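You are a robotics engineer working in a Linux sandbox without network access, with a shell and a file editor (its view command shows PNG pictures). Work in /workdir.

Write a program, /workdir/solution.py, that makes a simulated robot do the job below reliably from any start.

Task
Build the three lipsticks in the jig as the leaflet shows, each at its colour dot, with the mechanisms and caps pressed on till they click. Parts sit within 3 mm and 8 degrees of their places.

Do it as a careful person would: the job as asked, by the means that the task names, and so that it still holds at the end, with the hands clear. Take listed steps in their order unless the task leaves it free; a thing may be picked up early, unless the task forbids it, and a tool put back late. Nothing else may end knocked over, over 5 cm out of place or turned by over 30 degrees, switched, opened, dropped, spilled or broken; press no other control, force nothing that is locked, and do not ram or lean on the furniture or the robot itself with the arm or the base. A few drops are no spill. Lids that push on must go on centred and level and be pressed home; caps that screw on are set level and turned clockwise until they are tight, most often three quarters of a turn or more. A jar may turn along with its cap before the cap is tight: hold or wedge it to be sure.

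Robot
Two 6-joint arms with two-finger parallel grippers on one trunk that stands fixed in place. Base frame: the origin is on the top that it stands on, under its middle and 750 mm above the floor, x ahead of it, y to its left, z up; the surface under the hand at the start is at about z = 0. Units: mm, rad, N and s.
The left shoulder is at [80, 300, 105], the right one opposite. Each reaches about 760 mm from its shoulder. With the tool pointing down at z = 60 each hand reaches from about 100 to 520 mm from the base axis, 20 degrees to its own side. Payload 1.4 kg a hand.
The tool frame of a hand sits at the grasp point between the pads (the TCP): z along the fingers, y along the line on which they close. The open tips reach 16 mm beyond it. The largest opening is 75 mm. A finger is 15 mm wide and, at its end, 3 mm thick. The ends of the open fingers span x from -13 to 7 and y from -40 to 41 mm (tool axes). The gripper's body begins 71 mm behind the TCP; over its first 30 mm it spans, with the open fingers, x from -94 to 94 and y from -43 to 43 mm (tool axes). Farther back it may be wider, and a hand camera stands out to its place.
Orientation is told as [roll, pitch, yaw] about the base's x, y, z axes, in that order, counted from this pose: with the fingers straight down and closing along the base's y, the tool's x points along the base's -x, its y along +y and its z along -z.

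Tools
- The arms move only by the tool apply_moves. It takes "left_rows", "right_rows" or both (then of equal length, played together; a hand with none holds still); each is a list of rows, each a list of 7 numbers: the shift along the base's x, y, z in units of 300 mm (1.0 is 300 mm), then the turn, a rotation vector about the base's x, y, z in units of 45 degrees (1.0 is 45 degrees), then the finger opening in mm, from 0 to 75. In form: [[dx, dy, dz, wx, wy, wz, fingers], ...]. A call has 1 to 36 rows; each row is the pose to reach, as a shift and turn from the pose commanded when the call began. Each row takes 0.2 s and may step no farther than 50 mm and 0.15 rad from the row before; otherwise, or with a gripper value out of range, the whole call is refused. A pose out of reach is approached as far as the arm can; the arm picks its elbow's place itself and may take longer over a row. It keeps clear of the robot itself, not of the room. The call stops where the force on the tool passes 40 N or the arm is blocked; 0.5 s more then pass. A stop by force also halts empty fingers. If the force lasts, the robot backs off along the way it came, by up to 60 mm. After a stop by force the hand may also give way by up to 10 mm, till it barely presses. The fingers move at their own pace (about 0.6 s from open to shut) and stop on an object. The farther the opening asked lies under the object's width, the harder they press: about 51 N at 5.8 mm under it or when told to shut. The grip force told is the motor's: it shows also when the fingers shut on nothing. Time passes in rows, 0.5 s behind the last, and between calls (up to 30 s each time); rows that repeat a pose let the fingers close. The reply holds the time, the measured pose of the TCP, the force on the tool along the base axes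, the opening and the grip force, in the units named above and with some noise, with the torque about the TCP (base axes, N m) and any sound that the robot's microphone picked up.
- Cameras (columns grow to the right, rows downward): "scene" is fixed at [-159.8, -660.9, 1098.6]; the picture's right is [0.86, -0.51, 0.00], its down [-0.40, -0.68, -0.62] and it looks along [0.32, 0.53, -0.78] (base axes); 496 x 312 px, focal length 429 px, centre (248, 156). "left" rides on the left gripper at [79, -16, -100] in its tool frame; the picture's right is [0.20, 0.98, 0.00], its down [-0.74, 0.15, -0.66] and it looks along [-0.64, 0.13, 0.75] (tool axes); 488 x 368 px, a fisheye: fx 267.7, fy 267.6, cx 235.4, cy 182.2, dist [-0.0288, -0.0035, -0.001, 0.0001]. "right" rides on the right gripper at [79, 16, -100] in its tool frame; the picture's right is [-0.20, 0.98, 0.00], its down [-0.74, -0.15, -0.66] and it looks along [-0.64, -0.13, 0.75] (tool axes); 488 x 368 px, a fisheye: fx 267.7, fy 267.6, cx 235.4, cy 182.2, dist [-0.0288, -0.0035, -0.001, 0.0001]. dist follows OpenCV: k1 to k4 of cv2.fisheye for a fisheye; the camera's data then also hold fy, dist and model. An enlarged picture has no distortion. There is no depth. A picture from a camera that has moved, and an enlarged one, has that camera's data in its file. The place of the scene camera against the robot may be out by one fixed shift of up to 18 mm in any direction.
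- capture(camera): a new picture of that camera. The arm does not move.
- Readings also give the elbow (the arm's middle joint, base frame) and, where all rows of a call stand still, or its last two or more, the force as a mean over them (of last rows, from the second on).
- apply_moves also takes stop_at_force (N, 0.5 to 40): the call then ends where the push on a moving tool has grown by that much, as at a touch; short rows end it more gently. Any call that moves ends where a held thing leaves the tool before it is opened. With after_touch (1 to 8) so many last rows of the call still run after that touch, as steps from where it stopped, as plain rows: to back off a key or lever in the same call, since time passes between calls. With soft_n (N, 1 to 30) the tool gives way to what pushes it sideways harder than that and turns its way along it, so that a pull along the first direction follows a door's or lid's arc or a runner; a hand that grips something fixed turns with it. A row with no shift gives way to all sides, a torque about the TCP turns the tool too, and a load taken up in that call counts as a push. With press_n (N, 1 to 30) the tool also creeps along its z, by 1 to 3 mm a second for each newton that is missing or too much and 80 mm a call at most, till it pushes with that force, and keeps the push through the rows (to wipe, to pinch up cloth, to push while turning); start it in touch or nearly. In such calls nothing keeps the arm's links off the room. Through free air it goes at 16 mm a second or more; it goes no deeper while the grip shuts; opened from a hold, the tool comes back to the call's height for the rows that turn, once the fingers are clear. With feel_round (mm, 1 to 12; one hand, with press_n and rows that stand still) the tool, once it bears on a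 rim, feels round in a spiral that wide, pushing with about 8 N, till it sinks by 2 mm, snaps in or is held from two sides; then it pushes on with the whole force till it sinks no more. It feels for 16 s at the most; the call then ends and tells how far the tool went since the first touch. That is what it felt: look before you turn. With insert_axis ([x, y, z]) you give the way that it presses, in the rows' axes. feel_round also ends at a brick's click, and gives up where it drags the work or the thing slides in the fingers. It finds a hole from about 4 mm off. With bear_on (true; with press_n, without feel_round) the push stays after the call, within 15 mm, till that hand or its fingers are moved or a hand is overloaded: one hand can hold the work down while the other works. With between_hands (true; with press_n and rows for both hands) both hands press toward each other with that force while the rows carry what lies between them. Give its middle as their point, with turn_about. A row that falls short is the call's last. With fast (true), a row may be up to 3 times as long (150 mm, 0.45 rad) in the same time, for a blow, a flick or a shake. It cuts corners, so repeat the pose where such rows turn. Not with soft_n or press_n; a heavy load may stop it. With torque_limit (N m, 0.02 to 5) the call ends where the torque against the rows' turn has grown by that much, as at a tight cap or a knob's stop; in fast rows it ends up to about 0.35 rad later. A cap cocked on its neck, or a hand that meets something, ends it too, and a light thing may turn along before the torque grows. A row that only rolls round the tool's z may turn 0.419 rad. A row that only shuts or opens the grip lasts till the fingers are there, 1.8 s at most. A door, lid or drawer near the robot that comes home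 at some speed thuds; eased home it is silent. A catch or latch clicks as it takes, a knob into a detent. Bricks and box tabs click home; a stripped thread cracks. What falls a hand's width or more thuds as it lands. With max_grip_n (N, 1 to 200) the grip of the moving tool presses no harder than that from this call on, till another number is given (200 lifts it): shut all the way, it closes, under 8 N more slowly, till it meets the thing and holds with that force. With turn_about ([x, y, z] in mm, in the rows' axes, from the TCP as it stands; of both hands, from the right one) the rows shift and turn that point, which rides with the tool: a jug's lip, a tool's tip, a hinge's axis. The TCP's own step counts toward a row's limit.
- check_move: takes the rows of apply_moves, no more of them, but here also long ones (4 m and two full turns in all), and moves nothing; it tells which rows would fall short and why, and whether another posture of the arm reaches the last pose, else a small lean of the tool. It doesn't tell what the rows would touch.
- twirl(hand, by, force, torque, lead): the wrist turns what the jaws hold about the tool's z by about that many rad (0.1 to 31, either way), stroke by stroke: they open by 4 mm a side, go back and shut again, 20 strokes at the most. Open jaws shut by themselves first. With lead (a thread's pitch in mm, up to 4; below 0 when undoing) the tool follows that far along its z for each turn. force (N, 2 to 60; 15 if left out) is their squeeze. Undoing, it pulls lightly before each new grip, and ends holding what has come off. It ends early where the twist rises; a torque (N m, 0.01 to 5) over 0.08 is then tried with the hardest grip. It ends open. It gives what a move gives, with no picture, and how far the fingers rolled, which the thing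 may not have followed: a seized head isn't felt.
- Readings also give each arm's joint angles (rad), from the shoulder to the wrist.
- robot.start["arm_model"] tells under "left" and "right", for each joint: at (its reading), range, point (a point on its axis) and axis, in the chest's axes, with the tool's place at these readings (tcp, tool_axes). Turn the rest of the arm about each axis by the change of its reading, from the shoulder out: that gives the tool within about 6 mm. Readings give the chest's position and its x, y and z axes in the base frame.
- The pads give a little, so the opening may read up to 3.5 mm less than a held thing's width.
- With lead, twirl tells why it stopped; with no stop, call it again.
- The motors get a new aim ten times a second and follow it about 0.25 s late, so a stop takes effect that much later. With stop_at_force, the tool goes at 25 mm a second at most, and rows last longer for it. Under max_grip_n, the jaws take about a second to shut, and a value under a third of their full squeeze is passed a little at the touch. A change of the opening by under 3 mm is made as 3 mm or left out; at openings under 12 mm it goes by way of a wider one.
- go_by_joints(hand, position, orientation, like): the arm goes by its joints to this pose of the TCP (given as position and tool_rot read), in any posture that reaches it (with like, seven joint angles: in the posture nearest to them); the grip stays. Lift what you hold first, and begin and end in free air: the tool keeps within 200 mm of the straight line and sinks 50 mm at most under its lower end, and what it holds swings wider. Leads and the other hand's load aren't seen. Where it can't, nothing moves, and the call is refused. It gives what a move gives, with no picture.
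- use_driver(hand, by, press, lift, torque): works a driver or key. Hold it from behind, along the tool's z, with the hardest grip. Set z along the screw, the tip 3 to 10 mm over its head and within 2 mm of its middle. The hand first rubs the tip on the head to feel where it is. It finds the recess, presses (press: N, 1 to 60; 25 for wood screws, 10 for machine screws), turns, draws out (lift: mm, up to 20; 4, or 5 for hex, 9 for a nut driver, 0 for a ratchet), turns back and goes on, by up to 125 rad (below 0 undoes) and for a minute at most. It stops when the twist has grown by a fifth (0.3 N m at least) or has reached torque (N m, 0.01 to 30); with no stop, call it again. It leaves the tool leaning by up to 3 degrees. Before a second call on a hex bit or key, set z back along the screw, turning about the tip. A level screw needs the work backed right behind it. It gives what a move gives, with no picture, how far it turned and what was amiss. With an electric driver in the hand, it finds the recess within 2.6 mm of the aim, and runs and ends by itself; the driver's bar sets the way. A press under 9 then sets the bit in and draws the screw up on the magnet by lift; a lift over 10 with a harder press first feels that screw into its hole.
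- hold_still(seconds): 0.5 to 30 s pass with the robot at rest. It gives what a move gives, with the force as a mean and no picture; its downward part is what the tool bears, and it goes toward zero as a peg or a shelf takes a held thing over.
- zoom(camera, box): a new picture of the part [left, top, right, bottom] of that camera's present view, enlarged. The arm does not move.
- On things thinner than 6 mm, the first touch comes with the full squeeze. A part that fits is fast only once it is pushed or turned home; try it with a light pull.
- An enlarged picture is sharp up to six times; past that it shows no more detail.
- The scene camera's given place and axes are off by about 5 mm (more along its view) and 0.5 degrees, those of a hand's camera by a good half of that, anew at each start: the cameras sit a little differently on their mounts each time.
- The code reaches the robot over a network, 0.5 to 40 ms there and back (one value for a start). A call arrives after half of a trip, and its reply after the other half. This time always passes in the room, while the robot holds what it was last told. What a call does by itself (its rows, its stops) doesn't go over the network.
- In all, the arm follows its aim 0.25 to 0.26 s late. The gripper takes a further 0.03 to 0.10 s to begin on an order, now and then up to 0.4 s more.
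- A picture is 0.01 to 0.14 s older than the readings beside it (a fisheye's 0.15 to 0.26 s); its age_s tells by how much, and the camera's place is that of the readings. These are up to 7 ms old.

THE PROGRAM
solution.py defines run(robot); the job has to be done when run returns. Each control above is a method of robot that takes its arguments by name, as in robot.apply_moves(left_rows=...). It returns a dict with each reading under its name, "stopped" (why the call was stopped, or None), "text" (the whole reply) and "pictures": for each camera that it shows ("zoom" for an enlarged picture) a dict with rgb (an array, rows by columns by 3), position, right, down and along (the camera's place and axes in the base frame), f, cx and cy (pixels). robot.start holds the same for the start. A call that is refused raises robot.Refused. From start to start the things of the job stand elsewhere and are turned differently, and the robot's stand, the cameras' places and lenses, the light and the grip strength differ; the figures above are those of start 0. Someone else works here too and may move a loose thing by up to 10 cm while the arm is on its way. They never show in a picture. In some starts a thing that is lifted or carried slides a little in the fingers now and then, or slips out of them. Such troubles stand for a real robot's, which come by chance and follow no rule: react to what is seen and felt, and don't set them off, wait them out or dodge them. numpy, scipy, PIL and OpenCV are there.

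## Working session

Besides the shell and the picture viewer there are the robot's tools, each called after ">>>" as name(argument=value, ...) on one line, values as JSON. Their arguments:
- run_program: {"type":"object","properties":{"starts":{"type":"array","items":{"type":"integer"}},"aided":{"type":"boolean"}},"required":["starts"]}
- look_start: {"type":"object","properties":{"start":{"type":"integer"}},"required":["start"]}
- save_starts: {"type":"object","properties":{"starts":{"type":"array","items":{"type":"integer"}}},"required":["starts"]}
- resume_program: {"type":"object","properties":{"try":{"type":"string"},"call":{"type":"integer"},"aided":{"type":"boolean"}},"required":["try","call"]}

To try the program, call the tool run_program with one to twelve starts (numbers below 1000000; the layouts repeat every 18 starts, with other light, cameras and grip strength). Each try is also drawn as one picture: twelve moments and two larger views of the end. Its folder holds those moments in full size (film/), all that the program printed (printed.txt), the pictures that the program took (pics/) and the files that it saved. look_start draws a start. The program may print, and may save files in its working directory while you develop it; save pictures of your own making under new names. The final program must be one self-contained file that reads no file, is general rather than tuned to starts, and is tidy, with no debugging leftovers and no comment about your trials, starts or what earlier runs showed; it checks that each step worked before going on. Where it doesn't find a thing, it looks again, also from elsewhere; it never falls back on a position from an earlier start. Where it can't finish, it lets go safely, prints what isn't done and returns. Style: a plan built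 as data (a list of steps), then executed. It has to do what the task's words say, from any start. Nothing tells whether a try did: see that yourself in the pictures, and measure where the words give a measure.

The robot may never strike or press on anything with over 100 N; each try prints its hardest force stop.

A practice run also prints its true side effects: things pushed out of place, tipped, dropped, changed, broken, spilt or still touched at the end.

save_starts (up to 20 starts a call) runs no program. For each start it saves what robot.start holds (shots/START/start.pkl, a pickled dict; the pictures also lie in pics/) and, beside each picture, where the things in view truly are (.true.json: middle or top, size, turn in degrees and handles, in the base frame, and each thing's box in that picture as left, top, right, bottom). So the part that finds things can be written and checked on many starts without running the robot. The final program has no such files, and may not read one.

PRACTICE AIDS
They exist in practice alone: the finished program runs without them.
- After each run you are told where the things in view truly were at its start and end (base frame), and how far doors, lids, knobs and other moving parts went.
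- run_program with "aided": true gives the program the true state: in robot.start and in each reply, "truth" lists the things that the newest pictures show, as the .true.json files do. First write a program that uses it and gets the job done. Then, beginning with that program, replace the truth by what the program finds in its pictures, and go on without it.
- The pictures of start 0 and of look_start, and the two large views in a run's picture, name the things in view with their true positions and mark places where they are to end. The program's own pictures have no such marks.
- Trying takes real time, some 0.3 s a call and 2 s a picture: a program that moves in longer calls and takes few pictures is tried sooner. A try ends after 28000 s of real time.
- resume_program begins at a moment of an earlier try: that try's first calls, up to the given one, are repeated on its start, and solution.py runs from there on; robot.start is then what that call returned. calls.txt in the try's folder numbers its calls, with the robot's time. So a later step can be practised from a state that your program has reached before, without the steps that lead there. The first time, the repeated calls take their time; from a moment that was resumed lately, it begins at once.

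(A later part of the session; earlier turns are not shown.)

```bash
cd /workdir; cat dev/src/10_geometry* dev/src/20_shapes* dev/src/30_vision*
```

```text
"""Builds three lipsticks in their jig with two soft arms and their hand cameras.

The arms first calibrate themselves on the jig. Each part is then found, measured, gripped,
measured again in the fingers and lined up with its seat in one picture before it goes in.
Lengths are in mm, angles in rad and forces in N.
"""
from collections import namedtuple
from dataclasses import dataclass, field
from itertools import product

import cv2
import numpy as np
from scipy.optimize import least_squares
from scipy.spatial.transform import Rotation

DEG = np.pi / 180
UP = np.array([0.0, 0.0, 1.0])


class Setback(Exception):
    """A step did not work out; the message tells what was seen or felt."""


# ---------------------------------------------------------------- geometry

def unit(v):
    return v / (np.linalg.norm(v, axis=-1, keepdims=True) + 1e-12)


def turn(rotation_vector):
    return Rotation.from_rotvec(np.array(rotation_vector, float)).as_matrix()


def rotation_vector(matrix):
    return Rotation.from_matrix(matrix).as_rotvec()


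def wrap(angle):
    return (angle + np.pi) % (2 * np.pi) - np.pi


def grid(*axes):
    """All combinations of the values on the axes, one to a row."""
    return np.stack(np.meshgrid(*axes, indexing='ij'), -1).reshape(-1, len(axes)).astype(float)


def span(reach, step):
    count = int(reach / step + 1e-6)
    return np.arange(-count, count + 1) * step


@dataclass
class Pose:
    """A rigid placement, or an array of them."""
    p: np.ndarray
    R: np.ndarray = field(default_factory=lambda: np.eye(3))

    def __post_init__(self):
        self.p = np.array(self.p, float)

    def __matmul__(self, other):
        return Pose(self.p + (self.R @ other.p[..., None])[..., 0], self.R @ other.R)

    def __getitem__(self, index):
        return Pose(self.p[index], self.R[index])

    def inverse(self):
        back = np.swapaxes(self.R, -1, -2)
        return Pose(-(back @ self.p[..., None])[..., 0], back)

    def outward(self, points):
        return np.asarray(points, float) @ self.R.T + self.p

    def inward(self, points):
        return (np.asarray(points, float) - self.p) @ self.R

    def shifted(self, shift):
        return Pose(self.p + shift, self.R)

    def nudged(self, change):
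        """Shifted by change[:3] and turned about its own origin by change[3:]."""
        return Pose(self.p + change[..., :3], turn(change[..., 3:]) @ self.R)

    def change_to(self, other):
        spin = rotation_vector(other.R @ np.swapaxes(self.R, -1, -2))
        return np.concatenate(np.broadcast_arrays(other.p - self.p, spin), -1)

    @property
    def axis(self):
        return self.R[..., 2]


def attitude(yaw, tilt):
    """Tool axes for fingers that point down and, by the tilt, toward the heading yaw."""
    yaw, tilt = np.broadcast_arrays(yaw, tilt)
    return (turn(np.multiply.outer(yaw, UP)) @ turn(np.multiply.outer(tilt, [0, -1, 0]))
            @ np.diag([-1.0, 1.0, -1.0]))


class Chain:
    """Kinematics of one arm."""
    JOINTS = [0, 1, 3, 4, 5, 6]

    def __init__(self, model, chest):
        self.home = np.array(model['at'])[self.JOINTS]
        self.limits = np.array(model['range'])[self.JOINTS]
        self.points = np.array(model['point'])[self.JOINTS] + chest
        self.axes = unit(np.array(model['axis'])[self.JOINTS])
        self.tool = Pose(np.add(model['tcp'], chest),
                         turn(rotation_vector(np.transpose(model['tool_axes']))))
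        self.foot = self.points[0, :2]

    def links(self, q):
        """The tool's pose, and each joint's place and axis."""
        link, points, axes = Pose(np.zeros(3)), [], []
        for j, (point, axis) in enumerate(zip(self.points, self.axes)):
            spin = turn(np.multiply.outer(q[..., j] - self.home[j], axis))
            link = link @ Pose(point - spin @ point, spin)
            points.append(link.p + link.R @ point)
            axes.append(link.R @ axis)
        return link @ self.tool, np.stack(points, -2), np.stack(axes, -2)

    def polar(self, point):
        x, y = np.moveaxis(np.asarray(point)[..., :2] - self.foot, -1, 0)
        return np.hypot(x, y), np.arctan2(y, x)

    def solve(self, goal):
        """Joint angles for the goal, limits aside, and whether they meet it."""
        bearing = self.polar(goal.p)[1]
        q = np.tile(self.home, np.shape(bearing) + (1,))
        q[..., 0] += (bearing - self.polar(self.tool.p)[1]) * self.axes[0, 2]
        scale = np.repeat([1.0, 200.0], 3)
        for _ in range(18):
            tool, points, axes = self.links(q)
            error = tool.change_to(goal) * scale
            if np.abs(error).max() < 0.01:
                break
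            rates = np.concatenate([np.cross(axes, tool.p[..., None, :] - points), axes], -1) * scale
            step = np.linalg.solve(rates @ np.swapaxes(rates, -1, -2) + 30 * np.eye(6),
                                   rates @ error[..., None])[..., 0]
            q = q + step / np.maximum(1, np.abs(step).max(-1, keepdims=True) / 0.4)
        return q, np.abs(error).max(-1) < 0.5

    def margin(self, q):
        """How far the joints stay from their limits."""
        return np.minimum(q - self.limits[:, 0], self.limits[:, 1] - q).min(-1)



# ---------------------------------------------------------------- shapes
# An outline is an array of points on edges: their places, then their tangents.

def circle(centre, radius, count):
    angle = 2 * np.pi * (np.arange(count) + 0.5) / count
    cos, sin, zero = np.cos(angle), np.sin(angle), np.zeros(count)
    return np.c_[np.add(centre, radius * np.c_[cos, sin, zero]), -sin, cos, zero]


def line(start, end, count):
    start, end = np.array(start, float), np.array(end, float)
    share = (np.arange(count)[:, None] + 0.5) / count
    return np.c_[start + share * (end - start), np.tile(unit(end - start), (count, 1))]


def placed(edges, pose):
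    return np.c_[pose.outward(edges[:, :3]), edges[:, 3:] @ pose.R.T]


class Turned:
    """A round part: its section as (radius, height), the corners of the section that show as
    rims, and the sides of it that show as silhouettes. The origin is in the middle of its foot."""

    def __init__(self, section, rims, sides):
        self.section, self.rims, self.sides = np.array(section, float), rims, sides
        self.radius, self.height = self.section.max(0)
        self.middle = UP * self.height / 2
        self.rim = self.section[self.section[:, 1] > self.height - 2, 0].max() - 0.9
        self.reach = np.hypot(self.radius, self.height / 2)
        solid = np.zeros((700, 140), np.uint8)
        cv2.fillPoly(solid, [np.round((self.section + [0, 5]) * 10).astype(np.int32)], 1)
        self.solid = cv2.erode(solid, np.ones((3, 3))).astype(bool)

    def contains(self, points):
        column = np.minimum(np.hypot(points[..., 0], points[..., 1]) * 10 + 0.5, 139)
        return self.solid[np.clip(points[..., 2] * 10 + 50.5, 0, 699).astype(int), column.astype(int)]

    def outline(self, eye):
        edges = [circle(UP * z, r, int(4 * r) + 12) for r, z in self.section[self.rims]]
        for k in self.sides:
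            (r0, z0), (r1, z1) = self.section[k:k + 2]
            level = r0 + (r1 - r0) * (eye[2] - z0) / (z1 - z0)
            if abs(level) < np.hypot(*eye[:2]):
                for side in (-1, 1):
                    angle = np.arctan2(eye[1], eye[0]) + side * np.arccos(level / np.hypot(*eye[:2]))
                    way = np.array([np.cos(angle), np.sin(angle), 0])
                    edges.append(line(way * r0 + UP * z0, way * r1 + UP * z1, int(abs(z1 - z0) / 1.5) + 1))
        return np.vstack(edges)

    def visible_outline(self, eye):
        edges = self.outline(eye)
        return edges[~blocked(edges[:, :3], eye, Body(self, Pose(np.zeros(3))))]


class Jig:
    """The jig's top, with its origin on the mouth of the middle hole and its dots toward -x."""
    TOP, DEPTH, MOUTH = 19.5, 12.0, 13.3
    HOLES = np.array([[0, 66.0, 0], [0, 0, 0], [0, -66.0, 0]])
    DOTS = HOLES - [25, 0, 0]
    CORNERS = np.array([[-36.0, -112, 0], [28, -112, 0], [28, 112, 0], [-36, 112, 0]])
    middle, reach = np.zeros(3), 120.0

    def contains(self, points):
        x, y, z = np.moveaxis(points, -1, 0)
        return (z < -0.3) & (np.hypot(x, (y + 33) % 66 - 33) > 12.7) & (abs(x + 4) < 32) & (abs(y) < 112)

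    def outline(self, eye=None):
        sides = zip(self.CORNERS, np.roll(self.CORNERS, -1, 0))
        return np.vstack([circle(hole, self.MOUTH, 36) for hole in self.HOLES]
                         + [circle(dot, 6.5, 28) for dot in self.DOTS]
                         + [line(a, b, int(np.linalg.norm(b - a) / 3.5)) for a, b in sides])


class Leaflet:
    """The leaflet that stands behind the jig, with its origin in the middle of its lower edge."""
    CORNERS = np.array([[0, -215.0, 0], [0, 215, 0], [0, 215, 305], [0, -215, 305]])
    USUAL = Pose([205, 0, -Jig.TOP], turn([0, 30 * DEG, 0]))

    def outline(self, eye=None):
        return np.vstack([line(a, b, 50) for a, b in zip(self.CORNERS, np.roll(self.CORNERS, -1, 0))])


class Fingers:
    """The two fingers at an opening, in the tool's frame."""
    BACK = np.array([[5.3, 19.2, -40], [5.0, 7.5, -11.4], [4.6, 3.0, 15.5]])
    FLARE = np.array([[-6.4, 0, 16], [-18.6, 0.1, 2.5], [-47.9, 2.05, -30]])
    TIP = np.array([4.2, 1.5, 17.0])
    PINCH = np.array([-1.0, 0, 16.0])
    middle, reach = np.array([0, 0, -28.0]), 110.0

    def __init__(self, opening):
        self.opening = opening

    def contains(self, points):
        """True within the fingers or the gripper's body, with a margin."""
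        x, y, z = np.moveaxis(points, -1, 0)
        out = abs(y) - self.opening / 2
        thick = np.interp(z, [-70, -11, 16], [34, 8.5, 4])
        finger = (z < 17.6) & (x < 6.5) & (x > 0.9 * z - 22) & (out > 0.04 * (16 - z) - 0.9) & (out < thick)
        return finger | ((z < -58) & (x < 12) & (abs(y) < 62))

    def outline(self, eye=None):
        edges = [line(self.TIP - [0, 0.3, 0], self.TIP + [0, 0.3, 0], 3)]
        for path in (self.BACK, self.FLARE):
            edges += [line(a, b, 20)[2:-2] for a, b in zip(path, path[1:])]
        one = np.vstack(edges) + [0, self.opening / 2, 0, 0, 0, 0]
        return np.vstack([one, one * [1, -1, 1, 1, -1, 1]])


SHAPES = {
    'base': Turned([(0, 0), (11.2, 0), (12, 0.8), (12, 30), (10.8, 30), (10, 29.2), (10, 3), (0, 3)],
                   rims=[2, 3, 4, 5], sides=[2]),
    'weight': Turned([(0, 0), (7.7, 0), (9, 1.35), (9, 10.4), (8, 11.4), (0, 11.4)],
                     rims=[2, 3, 4], sides=[2]),
    'mechanism': Turned([(0, 0), (8.3, 0), (9.75, 1.5), (9.75, 14), (12, 14), (12, 16), (9.7, 16),
                         (9.7, 30.5), (8.4, 32), (8.4, 54), (7.3, 54), (6.5, 53.15), (6.5, 21), (0, 21)],
                        rims=[2, 4, 5, 7, 8, 9, 10, 11], sides=[2]),
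    'bullet': Turned([(0, 0), (5.6, 0), (6.3, 0.7), (6.3, 11.2), (5.8, 11.2), (5.8, 32.9), (3.7, 37), (0, 39)],
                     rims=[2, 4, 6], sides=[2, 4, 5]),
    'collar': Turned([(10.75, 0), (12, 0), (12, 9), (10.75, 9), (10.05, 8.25), (10.05, 0.65)],
                     rims=[1, 2, 3, 4, 5], sides=[1]),
    'cap': Turned([(10, 0), (12, 0), (12, 38.5), (10.5, 40), (0, 40), (0, 38), (10, 38)],
                  rims=[1, 2, 3], sides=[1]),
}
JIG, LEAFLET = Jig(), Leaflet()
TRAY_FLOOR = 4.0
Body = namedtuple('Body', 'shape pose')


def blocked(points, eye, body):
    """Which of the points the body hides from the eye."""
    points, eye = body.pose.inward(points), body.pose.inward(eye)
    way = unit(eye - points)
    nearest = ((body.shape.middle - points) * way).sum(-1)
    hidden = np.linalg.norm(points + way * nearest[:, None] - body.shape.middle, axis=-1) < body.shape.reach
    start = np.maximum(nearest[hidden] - body.shape.reach, 0.5)
    steps = start[:, None] + np.linspace(0, 2 * body.shape.reach, 130)
    rays = points[hidden, None] + way[hidden, None] * steps[..., None]
    hidden[hidden] = body.shape.contains(rays).any(-1)
    return hidden


# ---------------------------------------------------------------- pictures

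Fit = namedtuple('Fit', 'pose support count covariance')


def spread(shift, spin, axes=np.eye(3)):
    """Covariance of a pose from standard deviations along and about the given axes."""
    frame = np.kron(np.eye(2), axes)
    return frame @ np.diag(np.r_[np.broadcast_to(shift, 3), np.broadcast_to(spin, 3)] ** 2) @ frame.T


def sample(image, pixels, method=cv2.INTER_LINEAR):
    """The image's values at (column, row) places of any array shape."""
    flat = np.clip(pixels.reshape(-1, 2) - 0.5, -9, 9999).astype(np.float32)
    padded = np.pad(flat, ((0, -len(flat) % 512), (0, 0))).reshape(-1, 512, 2)
    values = cv2.remap(image, padded, None, method).reshape(padded.shape[0] * 512, -1)
    return values[:len(flat)].reshape(pixels.shape[:-1] + (-1,))


def edge_field(image):
    """Edge direction at each pixel as (cos, sin) of the doubled angle of its normal. The length is
    near 1 on the crest of a clear edge. Also returns the gradient that counts as mere grain."""
    gx, gy = (cv2.Sobel(image, -1, *order) / 8 for order in ((1, 0), (0, 1)))
    xx, yy, xy = (gx * gx).sum(-1), (gy * gy).sum(-1), (gx * gy).sum(-1)
    grain = float(max(0.004, 2.5 * np.sqrt(np.percentile((xx + yy)[xx + yy > 0], 35))))
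    crest = cv2.dilate(xx + yy, np.ones((5, 5))) + grain ** 2
    return np.dstack([(xx - yy) / crest, 2 * xy / crest]), grain


def doubled(normals):
    return np.stack([normals[..., 0] ** 2 - normals[..., 1] ** 2, 2 * normals[..., 0] * normals[..., 1]], -1)


def displacements(points, origin):
    """How each point moves with each of the six small changes of a pose about origin."""
    swing = np.cross(np.eye(3), (points - origin)[:, None])
    return np.concatenate([np.broadcast_to(np.eye(3), swing.shape), swing], 1)


def shifts(x, y, z=(0.0,)):
    return np.pad(grid(x, y, z), ((0, 0), (0, 3)))


class Picture:
    """An undistorted picture, the pose of its camera and the bodies that stand before all else."""

    def __init__(self, data, camera, screens=()):
        self.camera, self.screens = camera, list(screens)
        self.f, self.centre = data['f'], np.array([data['cx'], data['cy']])
        self.image = cv2.GaussianBlur(data['rgb'].astype(np.float32) / 255, (0, 0), 0.9)
        self.size = np.array(self.image.shape[1::-1])
        self.field, self.grain = edge_field(self.image)
        self.smooth = {}

    def project(self, points):
        local = self.camera.inward(points)
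        return self.centre + self.f * local[..., :2] / np.maximum(local[..., 2:], 1.0)

    def scale(self, point):
        """Pixels to a millimetre at the point."""
        return self.f / max(self.camera.inward(point)[2], 1.0)

    def ground(self, pixels, height):
        """Where the rays of the pixels meet a level plane."""
        rays = np.insert((np.asarray(pixels, float) - self.centre) / self.f, 2, 1.0, -1) @ self.camera.R.T
        return self.camera.p + rays * (self.camera.p[2] - height) / np.maximum(-rays[..., 2:], 0.35)

    def shows(self, points, others=()):
        pixels = self.project(points)
        seen = ((pixels > 4) & (pixels < self.size - 4)).all(-1)
        for body in [*self.screens, *others]:
            seen[seen] = ~blocked(points[seen], self.camera.p, body)
        return seen

    def colour(self, points):
        return np.median(sample(self.image, self.project(points)), 0)

    def outline(self, bodies, others=()):
        """The edges of the bodies that this picture should show."""
        edges = np.vstack([placed(shape.outline(pose.inward(self.camera.p)), pose) for shape, pose in bodies])
        solid = [body for body in bodies if isinstance(body.shape, (Turned, Jig))]
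        return edges[self.shows(edges[:, :3], [*solid, *others])]

    def linearise(self, edges, origin):
        """Pixels and normals of the edges, and how the pixels follow a change of pose about origin."""
        points = edges[:, :3]
        pixels = self.project(points)
        rates = np.stack([(self.project(points + 0.01 * way) - pixels) / 0.01 for way in np.eye(3)], -2)
        along = unit(np.einsum('ni,nij->nj', edges[:, 3:], rates))
        return pixels, along[:, ::-1] * [1, -1], displacements(points, origin) @ rates

    def probe(self, pixels, normals, reach):
        """Distance along each normal to the likeliest edge, and how clear that edge is (0 to 1)."""
        steps = span(reach + 1, 0.5)
        places = pixels[:, None] + normals[:, None] * steps[:, None]
        values = sample(self.image, places, cv2.INTER_CUBIC)
        slope, steps = np.linalg.norm(values[:, 2:] - values[:, :-2], axis=-1), steps[1:-1]
        left, mid, right = slope[:, :-2], slope[:, 1:-1], slope[:, 2:]
        agree = unit(sample(self.field, places[:, 2:-2])) @ doubled(normals)[..., None]
        clear = (mid >= left) * (mid >= right) * np.clip(2 * agree[..., 0] - 0.8, 0, 1)
        clear = clear * mid ** 2 / (mid ** 2 + self.grain ** 2)
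        best = np.argmax(clear * mid ** 0.3 * np.exp(-(steps[1:-1] / reach) ** 2), 1)
        left, mid, right, clear = (a[np.arange(len(pixels)), best] for a in (left, mid, right, clear))
        return steps[best + 1] + 0.25 * (left - right) / np.minimum(left - 2 * mid + right, -1e-9), clear

    def scores(self, edges, origin, changes, step):
        """How well the edges lie on the picture after each of the changes of pose about origin,
        which are a step apart."""
        blur = float(np.clip(np.round(0.8 * step * self.scale(origin)) / 2, 1.5, 6))
        edges = edges[::max(1, len(edges) // 70)]
        wanted = doubled(self.linearise(edges, origin)[1]).astype(np.float32) / len(edges)
        local = self.camera.inward(edges[:, :3]).astype(np.float32)
        moves = (displacements(edges[:, :3], origin) @ self.camera.R).astype(np.float32)
        if blur not in self.smooth:
            self.smooth[blur] = cv2.GaussianBlur(self.field, (0, 0), blur)
        scores = []
        for some in np.array_split(changes.astype(np.float32), len(changes) // 3000 + 1):
            points = local + np.tensordot(some, moves, (1, 1))
            pixels = self.centre.astype(np.float32) + points[..., :2] * (self.f / points[..., 2:])
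            scores.append(np.tensordot(sample(self.smooth[blur], pixels), wanted))
        return np.concatenate(scores)

    def fit(self, bodies, prior, others=(), changes=None, step=1.5):
        """Moves the bodies as one onto the picture's edges. The pose is that of the first body and
        prior is its covariance. The changes are searched first, and the best may be a step off.
        Support is the share of the edges that the picture bears out."""
        expected = pose = bodies[0].pose
        riders = [Body(shape, expected.inverse() @ own) for shape, own in bodies]
        stiffness, scale = np.linalg.inv(prior), self.scale(pose.p)
        sharpness = max(0.4, 0.06 * scale)

        def edges_at(where):
            return self.outline([Body(shape, where @ own) for shape, own in riders], others)

        edges = edges_at(pose)
        if changes is not None and len(edges) >= 12:
            pose = pose.nudged(changes[np.argmax(self.scores(edges, pose.p, changes, step))])
            edges = edges_at(pose)
        if len(edges) < 12:
            return Fit(expected, 0.0, len(edges), prior)
        own = placed(edges, pose.inverse())
        worth = min(1.0, 60 / len(edges)) / sharpness ** 2
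        for reach in np.geomspace(max(4.0, step * scale), 3.75 * sharpness, 6):
            pixels, normals, rates = self.linearise(placed(own, pose), pose.p)
            offset, clear = self.probe(pixels, normals, reach)
            rates = (rates @ normals[..., None])[..., 0]
            change, pull = np.zeros(6), stiffness @ pose.change_to(expected)
            for _ in range(4):
                miss = offset - rates @ change
                weight = worth * clear / (1 + (miss / (0.35 * reach)) ** 2)
                information = stiffness + rates.T @ (rates * weight[:, None])
                change = np.linalg.solve(information, pull + rates.T @ (weight * offset))
            pose = pose.nudged(change)
        support = float(np.mean(clear * np.exp(-(miss / (3 * sharpness)) ** 2)))
        return Fit(pose, support, len(edges), np.linalg.inv(information))

    def from_above(self, height, step):
        """The edge field of a level plane as seen from above, and the place of each of its cells."""
        corners = self.ground(grid([0, self.size[0]], [0, self.size[1]]), height)
        low = np.maximum(corners.min(0)[:2], [-50, -750])
        high = np.maximum(np.minimum(corners.max(0)[:2], [620, 750]), low + 10 * step)
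        x, y = np.meshgrid(np.arange(low[0], high[0], step), np.arange(low[1], high[1], step))
        places = np.dstack([x, y, np.full_like(x, height)])
        pixels = self.project(places)
        inside = ((pixels > 2) & (pixels < self.size - 2)).all(-1)
        top = sample(self.image, np.clip(pixels, 1, self.size - 1))
        return edge_field(top)[0] * inside[..., None].astype(np.float32), places


def match(top_field, edges, step):
    """How well flat edges, given about their origin, meet the field at each of its cells."""
    cells = np.round(edges[:, :2] / step).astype(int)
    half = np.abs(cells).max(0)
    kernel = np.zeros((2 * half[1] + 1, 2 * half[0] + 1, 2), np.float32)
    np.add.at(kernel, (cells[:, 1] + half[1], cells[:, 0] + half[0]), -doubled(edges[:, 3:5]) / len(edges))
    return sum(cv2.filter2D(top_field[..., k], -1, kernel[..., k], borderType=cv2.BORDER_CONSTANT) for k in (0, 1))


def peaks(scores, count, apart):
    """Indices of the highest local maxima."""
    rows, columns = np.nonzero(scores >= cv2.dilate(scores, np.ones((apart, apart))))
    order = np.argsort(-scores[rows, columns])[:count]
    return list(zip(rows[order], columns[order]))


def find_jig(picture):
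    """Searches a whole picture, whose camera may be some degrees off, for the jig."""
    step, guesses = 2.0, []
    top_field, places = picture.from_above(JIG.TOP, step)
    top_field = cv2.GaussianBlur(top_field, (0, 0), 1.2)
    for yaw, size in grid(span(24, 4) * DEG, 1 + span(0.12, 0.04)):
        spin = turn(UP * yaw)
        scores = match(top_field, np.c_[JIG.outline()[:, :3] @ spin.T * size, JIG.outline()[:, 3:] @ spin.T], step)
        for cell in peaks(scores, 2, 15):
            place = picture.camera.p + (places[cell] - picture.camera.p) / size
            guesses.append((scores[cell], Pose(place, spin)))
    guesses.sort(key=lambda guess: -guess[0])
    fits = [picture.fit([Body(JIG, pose)], spread(20.0, 5 * DEG), step=7.0) for _, pose in guesses[:8]]
    return max(fits, key=lambda fit: fit.support * min(1, fit.count / 250))
```

```bash
cd /workdir; cat dev/src/35_parts* dev/src/40_arm* dev/src/50_room*
```

```text
# ---------------------------------------------------------------- finding parts

@dataclass(eq=False)
class Part:
    kind: str
    colour: str
    pose: Pose
    support: float = 1.0

    @property
    def shape(self):
        return SHAPES[self.kind]

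    @property
    def body(self):
        return Body(self.shape, self.pose)

    @property
    def middle(self):
        return self.pose.outward(self.shape.middle)

    @property
    def top(self):
        return self.pose.outward(UP * self.shape.height)

    def __str__(self):
        return f'{self.colour} {self.kind}'.strip()


def colour_name(rgb, surroundings):
    hue, saturation, value = cv2.cvtColor(np.float32([[rgb]]), cv2.COLOR_RGB2HSV).ravel()
    if saturation * value < 0.18 * value + 0.03:
        return 'black' if value < 0.52 * surroundings.max() else 'steel'
    if hue > 315 or hue < 16:
        return 'red' if saturation > 0.56 else 'pink'
    bands = [(62, 'gold'), (162, 'green'), (198, 'teal'), (250, 'blue'), (315, 'purple')]
    return next(name for limit, name in bands if hue <= limit)


def appearance(picture, kind, pose):
    """The colour of a part that is fitted at the pose, or None if the thing there is not of this kind."""
    shape = SHAPES[kind]

    def rings(radii, heights):
        return picture.colour(pose.outward(np.vstack([circle(UP * z, r, 16)[:, :3] for r, z in grid(radii, heights)])))

    around = rings([shape.radius + 9], [0])
    if kind == 'bullet':
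        name = colour_name(rings([2], [18, 22, 26, 30]), around)
        return name if name in ('pink', 'red', 'purple') else None
    core, rim = rings([2, 3.5, 5], [shape.height]), rings([shape.rim], [shape.height])
    hollow = core.sum() < 0.52 * rim.sum()
    name = colour_name(rim if kind in ('collar', 'mechanism') else core, around)
    if kind in ('base', 'cap'):
        name = 'red' if name == 'pink' else name
        return name if name in ('red', 'black', 'teal') and hollow == (kind == 'base') else None
    fitting = {'weight': name == 'steel' and not hollow, 'collar': name == 'gold',
               'mechanism': name in ('steel', 'black', 'blue', 'green')}
    return '' if fitting[kind] else None


def in_full_view(picture, shape, pose, others=()):
    ends = np.vstack([circle(UP * z, shape.radius, 12)[:, :3] for z in (0, shape.height)])
    return picture.shows(pose.outward(ends), others).mean() > 0.85


def guesses_for(picture, shape, stance, count):
    """The likeliest poses in a whole picture for a part whose pose over the origin is stance."""
    tile, offsets = 60.0, span(34, 2.0)
    seen = picture.ground(grid(*np.linspace(10, picture.size - 10, 12).T), stance.outward(shape.middle)[2])
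    seen = seen[np.linalg.norm(seen - picture.camera.p, axis=-1) < 480]
    guesses = []
    for x, y in np.unique(np.round(seen[:, :2] / tile), axis=0) * tile:
        pose = stance.shifted([x, y, 0])
        edges = placed(shape.visible_outline(pose.inward(picture.camera.p)), pose)
        scores = picture.scores(edges, pose.p, shifts(offsets, offsets), 2.0).reshape(len(offsets), -1)
        guesses += [(scores[i, j], pose.shifted([offsets[i], offsets[j], 0])) for i, j in peaks(scores, 4, 7)
                    if 0 < min(i, j) and max(i, j) < len(offsets) - 1]
    return sorted(guesses, key=lambda guess: -guess[0])[:count]


def fit_standing(picture, shape, guess, reach=6.0, others=()):
    """Fits a part that stands upright within reach of the guess."""
    prior = spread([3.0, 3.0, 2.0], [1 * DEG, 1 * DEG, 0.1 * DEG])
    return picture.fit([Body(shape, guess)], prior, others, shifts(span(reach, 0.75), span(reach, 0.75)), step=1.0)


def recognise(picture, kind, guess):
    """The upright part of this kind that stands near the guess, if there is one. Its support is
    the lower the farther away it was seen."""
    if not in_full_view(picture, SHAPES[kind], guess):
        return None
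    fit = fit_standing(picture, SHAPES[kind], guess)
    colour = appearance(picture, kind, fit.pose) if fit.support > 0.5 else None
    remoteness = max(0.0, np.linalg.norm(fit.pose.p - picture.camera.p) - 240) / 700
    return None if colour is None else Part(kind, colour, Pose(fit.pose.p), fit.support - remoteness)


def standing_parts(picture):
    """The upright parts that a picture may show."""
    found = [recognise(picture, kind, guess) for kind, shape in SHAPES.items()
             for score, guess in guesses_for(picture, shape, Pose(UP * (kind != 'bullet') * TRAY_FLOOR), 10)
             if score > 0.06]
    return [part for part in found if part]


def distinct(parts, place, apart):
    """The parts, best first, without those whose place is too near to that of a better one."""
    kept = []
    for part in sorted(parts, key=lambda part: -part.support):
        if all(np.linalg.norm(place(part) - place(other)) > apart for other in kept):
            kept.append(part)
    return kept
# ---------------------------------------------------------------- arms

def camera_pose(data):
    axes = np.c_[data['right'], data['down'], data['along']]
    return Pose(data['position'], turn(rotation_vector(axes)))


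def ball(centre, radius):
    """Points that mark out a ball, to be framed in a picture."""
    return centre + radius * unit(grid([-1, 0, 1], [-1, 0, 1], [-1, 0, 1]))


class Misreading:
    """How the tool's true pose follows from the joint readings. Each joint has an offset and sags
    under the hand's weight; at the start pose the position and the sag read as zeroed."""
    USUAL = np.array([[0] * 6, [0, 0.18, 0.23, 0.15, 0.35, 0], [0] * 6]) * DEG
    SCATTER = np.array([[0.4, 0.5, 0.5, 2.2, 1.4, 2.2], [0, 0.06, 0.08, 0.2, 0.3, 0],
                        [1.5 / DEG] * 3 + [0.2] * 3]) * DEG

    def __init__(self, chain, deviations=0.0):
        self.chain = chain
        self.offsets, self.sag, slack = self.USUAL + self.SCATTER * deviations
        play = self.play(chain.home)
        spin = turn(slack[3:] - (play - self.offsets) @ chain.axes)
        self.anchor = Pose(chain.tool.p + slack[:3] - spin @ chain.links(chain.home + play)[0].p, spin)

    def play(self, q):
        tool, points, axes = self.chain.links(q)
        weight = (tool @ Pose([-30, 0, -110])).p[..., None, :]
        return self.offsets - self.sag * (np.cross(weight - points, UP) * axes).sum(-1) / 100

    def pose_at(self, q):
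        return self.anchor @ self.chain.links(q + self.play(q))[0]

    def joints_for(self, poses):
        """The joint readings at which the tool has these poses, and their margin to any limit."""
        q, solved = self.chain.solve(self.anchor.inverse() @ poses)
        q = q - self.play(q)
        return q, np.where(solved, self.chain.margin(q), -1.0)


class Arm:
    """One arm. Its poses are the true ones, as far as its misreading is known."""
    CRUISE = 138.0
    WIDE = 75.0

    def __init__(self, robot, side):
        self.robot, self.side, self.inward = robot, side, -1 if side == 'left' else 1
        self.chain = Chain(robot.start['arm_model'][side], robot.start['chest position'])
        self.reply, self.lens = robot.start, robot.start['pictures'][side]
        self.nominal = self.mount = self.told.inverse() @ camera_pose(self.lens)
        self.model, self.opening, self.load = Misreading(self.chain), self.WIDE, None

    def reading(self, name):
        return np.array(self.reply[f'{self.side}_{name}'], float)

    @property
    def told(self):
        spin = Rotation.from_euler('xyz', self.reading('tool_rot')).as_matrix()
        return Pose(self.reading('position'), spin @ attitude(0.0, 0.0))

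    @property
    def pose(self):
        return self.model.pose_at(self.chain.solve(self.told)[0])

    def margin(self, poses):
        return self.model.joints_for(poses)[1]

    def told_for(self, poses):
        return self.chain.links(self.model.joints_for(poses)[0])[0]

    def send(self, changes, **options):
        rows = [[*change[:3] / 300, *change[3:] / (45 * DEG), self.opening] for change in changes]
        self.reply = self.robot.apply_moves(**{f'{self.side}_rows': np.array(rows).tolist()}, **options)
        return self.reply

    def follow(self, poses, **options):
        """Moves through the poses and rests at the last. Returns why it was stopped, if it was."""
        wanted, done = self.told_for(poses), 0
        while done < len(wanted.p):
            ahead = np.vstack([np.zeros(6), self.told.change_to(wanted[done:done + 18])])
            rows = []
            for a, b in zip(ahead, ahead[1:]):
                count = int(max(np.linalg.norm((b - a)[:3]) / 45, np.linalg.norm((b - a)[3:]) / 0.14)) + 1
                rows += list(np.linspace(a, b, count + 1)[1:])
            if self.send(rows + rows[-1:], **options)['stopped']:
                return self.reply['stopped']
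            done += 18
        return None

    def glide(self, goal, step=30.0, **options):
        """Moves straight to the goal."""
        start = self.pose
        change = start.change_to(goal)
        count = int(max(np.linalg.norm(change[:3]) / step, np.linalg.norm(change[3:]) / 0.11)) + 1
        return self.follow(start.nudged(np.linspace(0, change, count + 1)[1:]), **options)

    def ease(self, goal, gain, **options):
        """Moves to the goal's height, and makes up for a share of all other error. Each move scatters
        a little, and a full correction would only add to that."""
        here = self.pose
        change = here.change_to(goal)
        return self.glide(here.nudged(change * [gain, gain, 1, gain, gain, gain]), **options)

    def settle(self, goal, tolerance, **options):
        """Glides to the goal, and again until the soft joints have come near enough."""
        for gain in (1.0, 0.7, 0.7, 0.7):
            stopped = self.ease(goal, gain, **options)
            if stopped:
                raise Setback(f'the {self.side} arm was stopped: {stopped}')
            miss = self.pose.change_to(goal)
            if np.linalg.norm(miss[:3]) < tolerance and np.linalg.norm(miss[3:]) < tolerance * DEG:
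                return
        if np.linalg.norm(miss[:3]) > tolerance + 4:
            raise Setback(f'the {self.side} arm stays {np.linalg.norm(miss[:3]):.0f} mm short of its goal')

    def bear_down(self, start, distance, force, for_click=False):
        """Lowers the tool from about the start pose by the distance, or till it presses with the
        force or a click is heard. The soft joints store the push like a spring, so it is then taken
        back. Returns whether there was a click."""
        def aim_between(first, last, step):
            depths = np.linspace(first, last, int(abs(last - first) / step) + 2)
            poses = self.told_for(start.nudged(np.outer(depths, [0, 0, -1, 0, 0, 0])))
            changes = poses[0].change_to(poses[1:])
            return self.send([*changes, changes[-1]])

        asked = gone = start.p[2] - self.pose.p[2]
        resting, clicked = self.reading('wrist_force')[2], False
        while (not clicked and (for_click or gone < distance - 0.6) and asked - gone < 3 * force
               and self.reading('wrist_force')[2] - resting < force):
            step = np.clip(max(distance - gone, 0.6 * (asked - gone)), 2.0, 9.0)
            reply = aim_between(asked, asked + step, 3.0)
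            asked, gone = asked + step, start.p[2] - self.pose.p[2]
            clicked = 'snap' in reply['text'] or 'click' in reply['text']
            if reply['stopped']:
                return clicked
        if asked - gone > 2:
            aim_between(asked, gone - 1, 12.0)
        return clicked

    def station(self, bearing, radius, height, tilt):
        """A pose that faces straight away from the arm's foot."""
        return Pose(np.r_[self.chain.foot + radius * np.array([np.cos(bearing), np.sin(bearing)]), height],
                    attitude(bearing, tilt))

    def raised(self, pose, height=CRUISE):
        """The pose lifted to a height, leaning outward as little as the wrist then needs."""
        bearing = self.chain.polar(pose.p)[1]
        leans = np.arange(0, 41, 4) * DEG
        changes = np.c_[np.tile(UP * max(0.0, height - pose.p[2]), (len(leans), 1)),
                        np.outer(leans, [np.sin(bearing), -np.cos(bearing), 0])]
        options = pose.nudged(changes)
        return options[np.argmax(np.minimum(self.margin(options), 0.04))]

    def arc(self, start, goal):
        """Poses from start to goal that swing round the arm's foot."""
        ends = []
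        for pose in (start, goal):
            radius, bearing = self.chain.polar(pose.p)
            spin = turn(-UP * bearing) @ pose.R @ attitude(0.0, 0.0)
            ends.append([radius, bearing, pose.p[2], *Rotation.from_matrix(spin).as_euler('zyx')])
        change = np.abs(np.subtract(*ends))
        length = np.linalg.norm([change[0], change[1] * max(ends[0][0], ends[1][0]), change[2]])
        count = int(max(length / 35, (change[1] + np.linalg.norm(change[3:])) / 0.13)) + 1
        radius, bearing, height, *angles = np.linspace(*ends, count + 1)[1:].T
        spin = Rotation.from_euler('zyx', np.transpose(angles)).as_matrix()
        return Pose(np.c_[self.chain.foot + (radius * [np.cos(bearing), np.sin(bearing)]).T, height],
                    turn(np.outer(bearing, UP)) @ spin @ attitude(0.0, 0.0))

    def rise(self):
        """Goes straight up to where the hand and its load clear everything on the table."""
        here = self.pose
        if here.p[2] < self.CRUISE - 6:
            self.glide(self.raised(here))

    def travel(self, goal, tolerance=4.0):
        """Rises, swings over and comes down on the goal."""
        self.rise()
        stopped = self.follow(self.arc(self.pose, self.raised(goal)))
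        if stopped:
            raise Setback(f'the {self.side} arm was stopped on its way: {stopped}')
        if np.linalg.norm(self.pose.change_to(goal) * np.repeat([1, 1 / DEG], 3)) > tolerance:
            self.settle(goal, tolerance)

    def set_fingers(self, opening):
        self.opening = opening
        self.send(np.zeros((3, 6)))
        return float(self.reading('width'))

    def look(self, points):
        """An enlarged picture that holds the points. It carries the tool's pose and the joint readings."""
        local = (self.pose @ self.mount).inward(points)
        angle = np.arctan2(np.hypot(*local[:, :2].T), local[:, 2])[:, None]
        pixels = [self.lens['cx'], self.lens['cy']] + self.lens['f'] * angle * unit(local[:, :2])
        size = np.array(self.lens['rgb'].shape[1::-1])
        low = np.clip(pixels.min(0), 0, size - 30)
        high = np.clip(pixels.max(0), low + 30, size)
        data = self.robot.zoom(camera=self.side, box=[*map(float, low), *map(float, high)])['pictures']['zoom']
        q = self.chain.solve(camera_pose(data) @ self.nominal.inverse())[0]
        tool = self.model.pose_at(q)
        picture = Picture(data, tool @ self.mount, [Body(Fingers(float(self.reading('width'))), tool)])
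        picture.tool, picture.joints = tool, q
        return picture


# ---------------------------------------------------------------- the room

def hand_points(opening):
    """Points on the outside of the fingers, the gripper's body and the camera, in the tool's frame."""
    z, across, out, side = grid([17, 12, 6, -2, -11, -25, -45], np.linspace(0, 1, 5), [0, 1], [-1, 1]).T
    thick = np.interp(z, [-45, -11, 17], [21, 7.5, 3])
    fingers = np.c_[5.5 + across * (0.9 * z - 27), side * (opening / 2 + out * thick), z]
    return np.vstack([fingers, grid([-94, -44, 8], [-50, 0, 50], [-71, -130]), ball([86, 0, -108], 36)])


class Room:
    """What is known of the table: the jig, the parts that lie about and the three stacks in the jig."""
    WALL_GAP, WORK_REACH = 560.0, 410.0

    def __init__(self, arms):
        self.arms, self.jig, self.leaflet = arms, None, None
        self.loose, self.stacks, self.holes = [], [[], [], []], {}

    def built(self, jig):
        """The parts of the stacks, which are kept in the jig's frame, for a jig at this pose."""
        return [Part(part.kind, part.colour, jig @ part.pose) for stack in self.stacks for part in stack]

    def seat(self, hole, height):
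        return self.jig @ Pose(JIG.HOLES[hole] + UP * height)

    def parts(self):
        return self.loose + self.built(self.jig)

    def update(self, picture):
        """Brings the list of loose parts in line with a picture."""
        known, seen = self.parts(), standing_parts(picture)
        for part in list(self.loose):
            others = [other.body for other in known if other is not part]
            if (np.linalg.norm(part.pose.p - picture.camera.p) < 300
                    and in_full_view(picture, part.shape, part.pose, others)
                    and fit_standing(picture, part.shape, part.pose, 10.0).support < 0.33):
                self.loose.remove(part)
        rivals = distinct(seen + self.parts(), lambda part: picture.ground(picture.project(part.top), 30.0), 11.0)
        seen = [part for part in rivals if part in seen and self.is_free(part.pose.p)]
        self.loose = distinct(seen + self.loose, lambda part: part.pose.p[:2], 16.0)

    def is_free(self, place):
        """Whether a loose part of this job can stand at the place."""
        x, y, _ = self.jig.inward(place)
        on_jig = abs(x + 4) < 36 and abs(y) < 116
        return abs(y) < self.WORK_REACH and not on_jig and self.leaflet_gap(place) > -30 * (not self.leaflet)

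    def leaflet_gap(self, points):
        """Distance from the leaflet, or from anywhere that it may be as long as it has not been seen."""
        x, y, _ = np.moveaxis((self.leaflet or self.jig @ LEAFLET.USUAL).inward(points), -1, 0)
        ahead, aside = (0, 0) if self.leaflet else (35, 110)
        return np.maximum(-x - ahead, abs(y) - aside - LEAFLET.CORNERS[1, 1])

    def furniture_gap(self, arm, points):
        """Distance of a hand's points from the leaflet, the wall, the trunk and the arms' feet."""
        gaps = [self.leaflet_gap(points), self.WALL_GAP - self.jig.inward(points)[..., 1],
                np.linalg.norm(points[..., :2] + 0.2 * points[..., 2:] * [1, 0], axis=-1) - 40]
        gaps += [np.linalg.norm(points[..., :2] - each.chain.foot, axis=-1) - (42 if each is arm else 90)
                 for each in self.arms]
        return np.min(gaps, 0)

    def clutter_gap(self, points, but_at=(0, 0)):
        """Distance of the points from the parts, each taken as a column that stands on the table,
        but for those at the given place."""
        gap = np.full(points.shape[:-1], 99.0)
        for part in self.parts():
            if np.linalg.norm(part.pose.p[:2] - but_at[:2]) > 3:
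                upright = abs(part.pose.axis[2]) > 0.9
                radius = part.shape.radius if upright else part.shape.reach
                top = part.middle[2] + (part.shape.height / 2 if upright else part.shape.radius)
                beside = np.linalg.norm(points[..., :2] - part.middle[:2], axis=-1) - radius
                gap = np.minimum(gap, np.maximum(beside, points[..., 2] - top))
        return gap

    def viewpoint(self, arm, target, swing=0.0, tilt=10 * DEG, distance=270.0):
        """A safe pose near the wanted kind that shows the target clear of the fingers, and its cost."""
        swings, tilts, distances = grid(span(90, 15) * DEG, np.arange(0, 51, 10) * DEG, np.arange(220, 521, 30)).T
        R = attitude(arm.chain.polar(target)[1] + swings, tilts)
        ray = unit(np.array([-0.3, -arm.mount.p[1] / 300, 1.0]))
        poses = Pose(target - (R @ (arm.mount.p + distances[:, None] * ray)[..., None])[..., 0], R)
        cost = (((swings - swing) / (50 * DEG)) ** 2 + ((tilts - tilt) / (20 * DEG)) ** 2
                + ((distances - distance) / 60) ** 2)
        points = (poses[:, None] @ Pose(hand_points(arm.WIDE))).p
        radius, bearing = arm.chain.polar(poses.p)
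        safe = ((arm.margin(poses) > 0.05) & (poses.p[:, 2] > arm.CRUISE - 5) & (radius > 150)
                & (abs(bearing) < 85 * DEG) & (self.furniture_gap(arm, points).min(-1) > 30))
        cost = np.where(safe, cost, np.inf)
        return poses[np.argmin(cost)], cost.min()

    def make_way_for(self, arm):
        """Draws the other arm back to its own side."""
        other = self.arms[arm is self.arms[0]]
        for bearing in -other.inward * np.array([40, 25, 10, 0]) * DEG:
            rest = other.station(bearing, 210, 180, 15 * DEG)
            if self.jig and self.furniture_gap(other, rest.outward(hand_points(arm.WIDE))).min() > 10:
                break
        if np.linalg.norm(other.pose.p - rest.p) > 40:
            other.travel(rest, tolerance=30)
```

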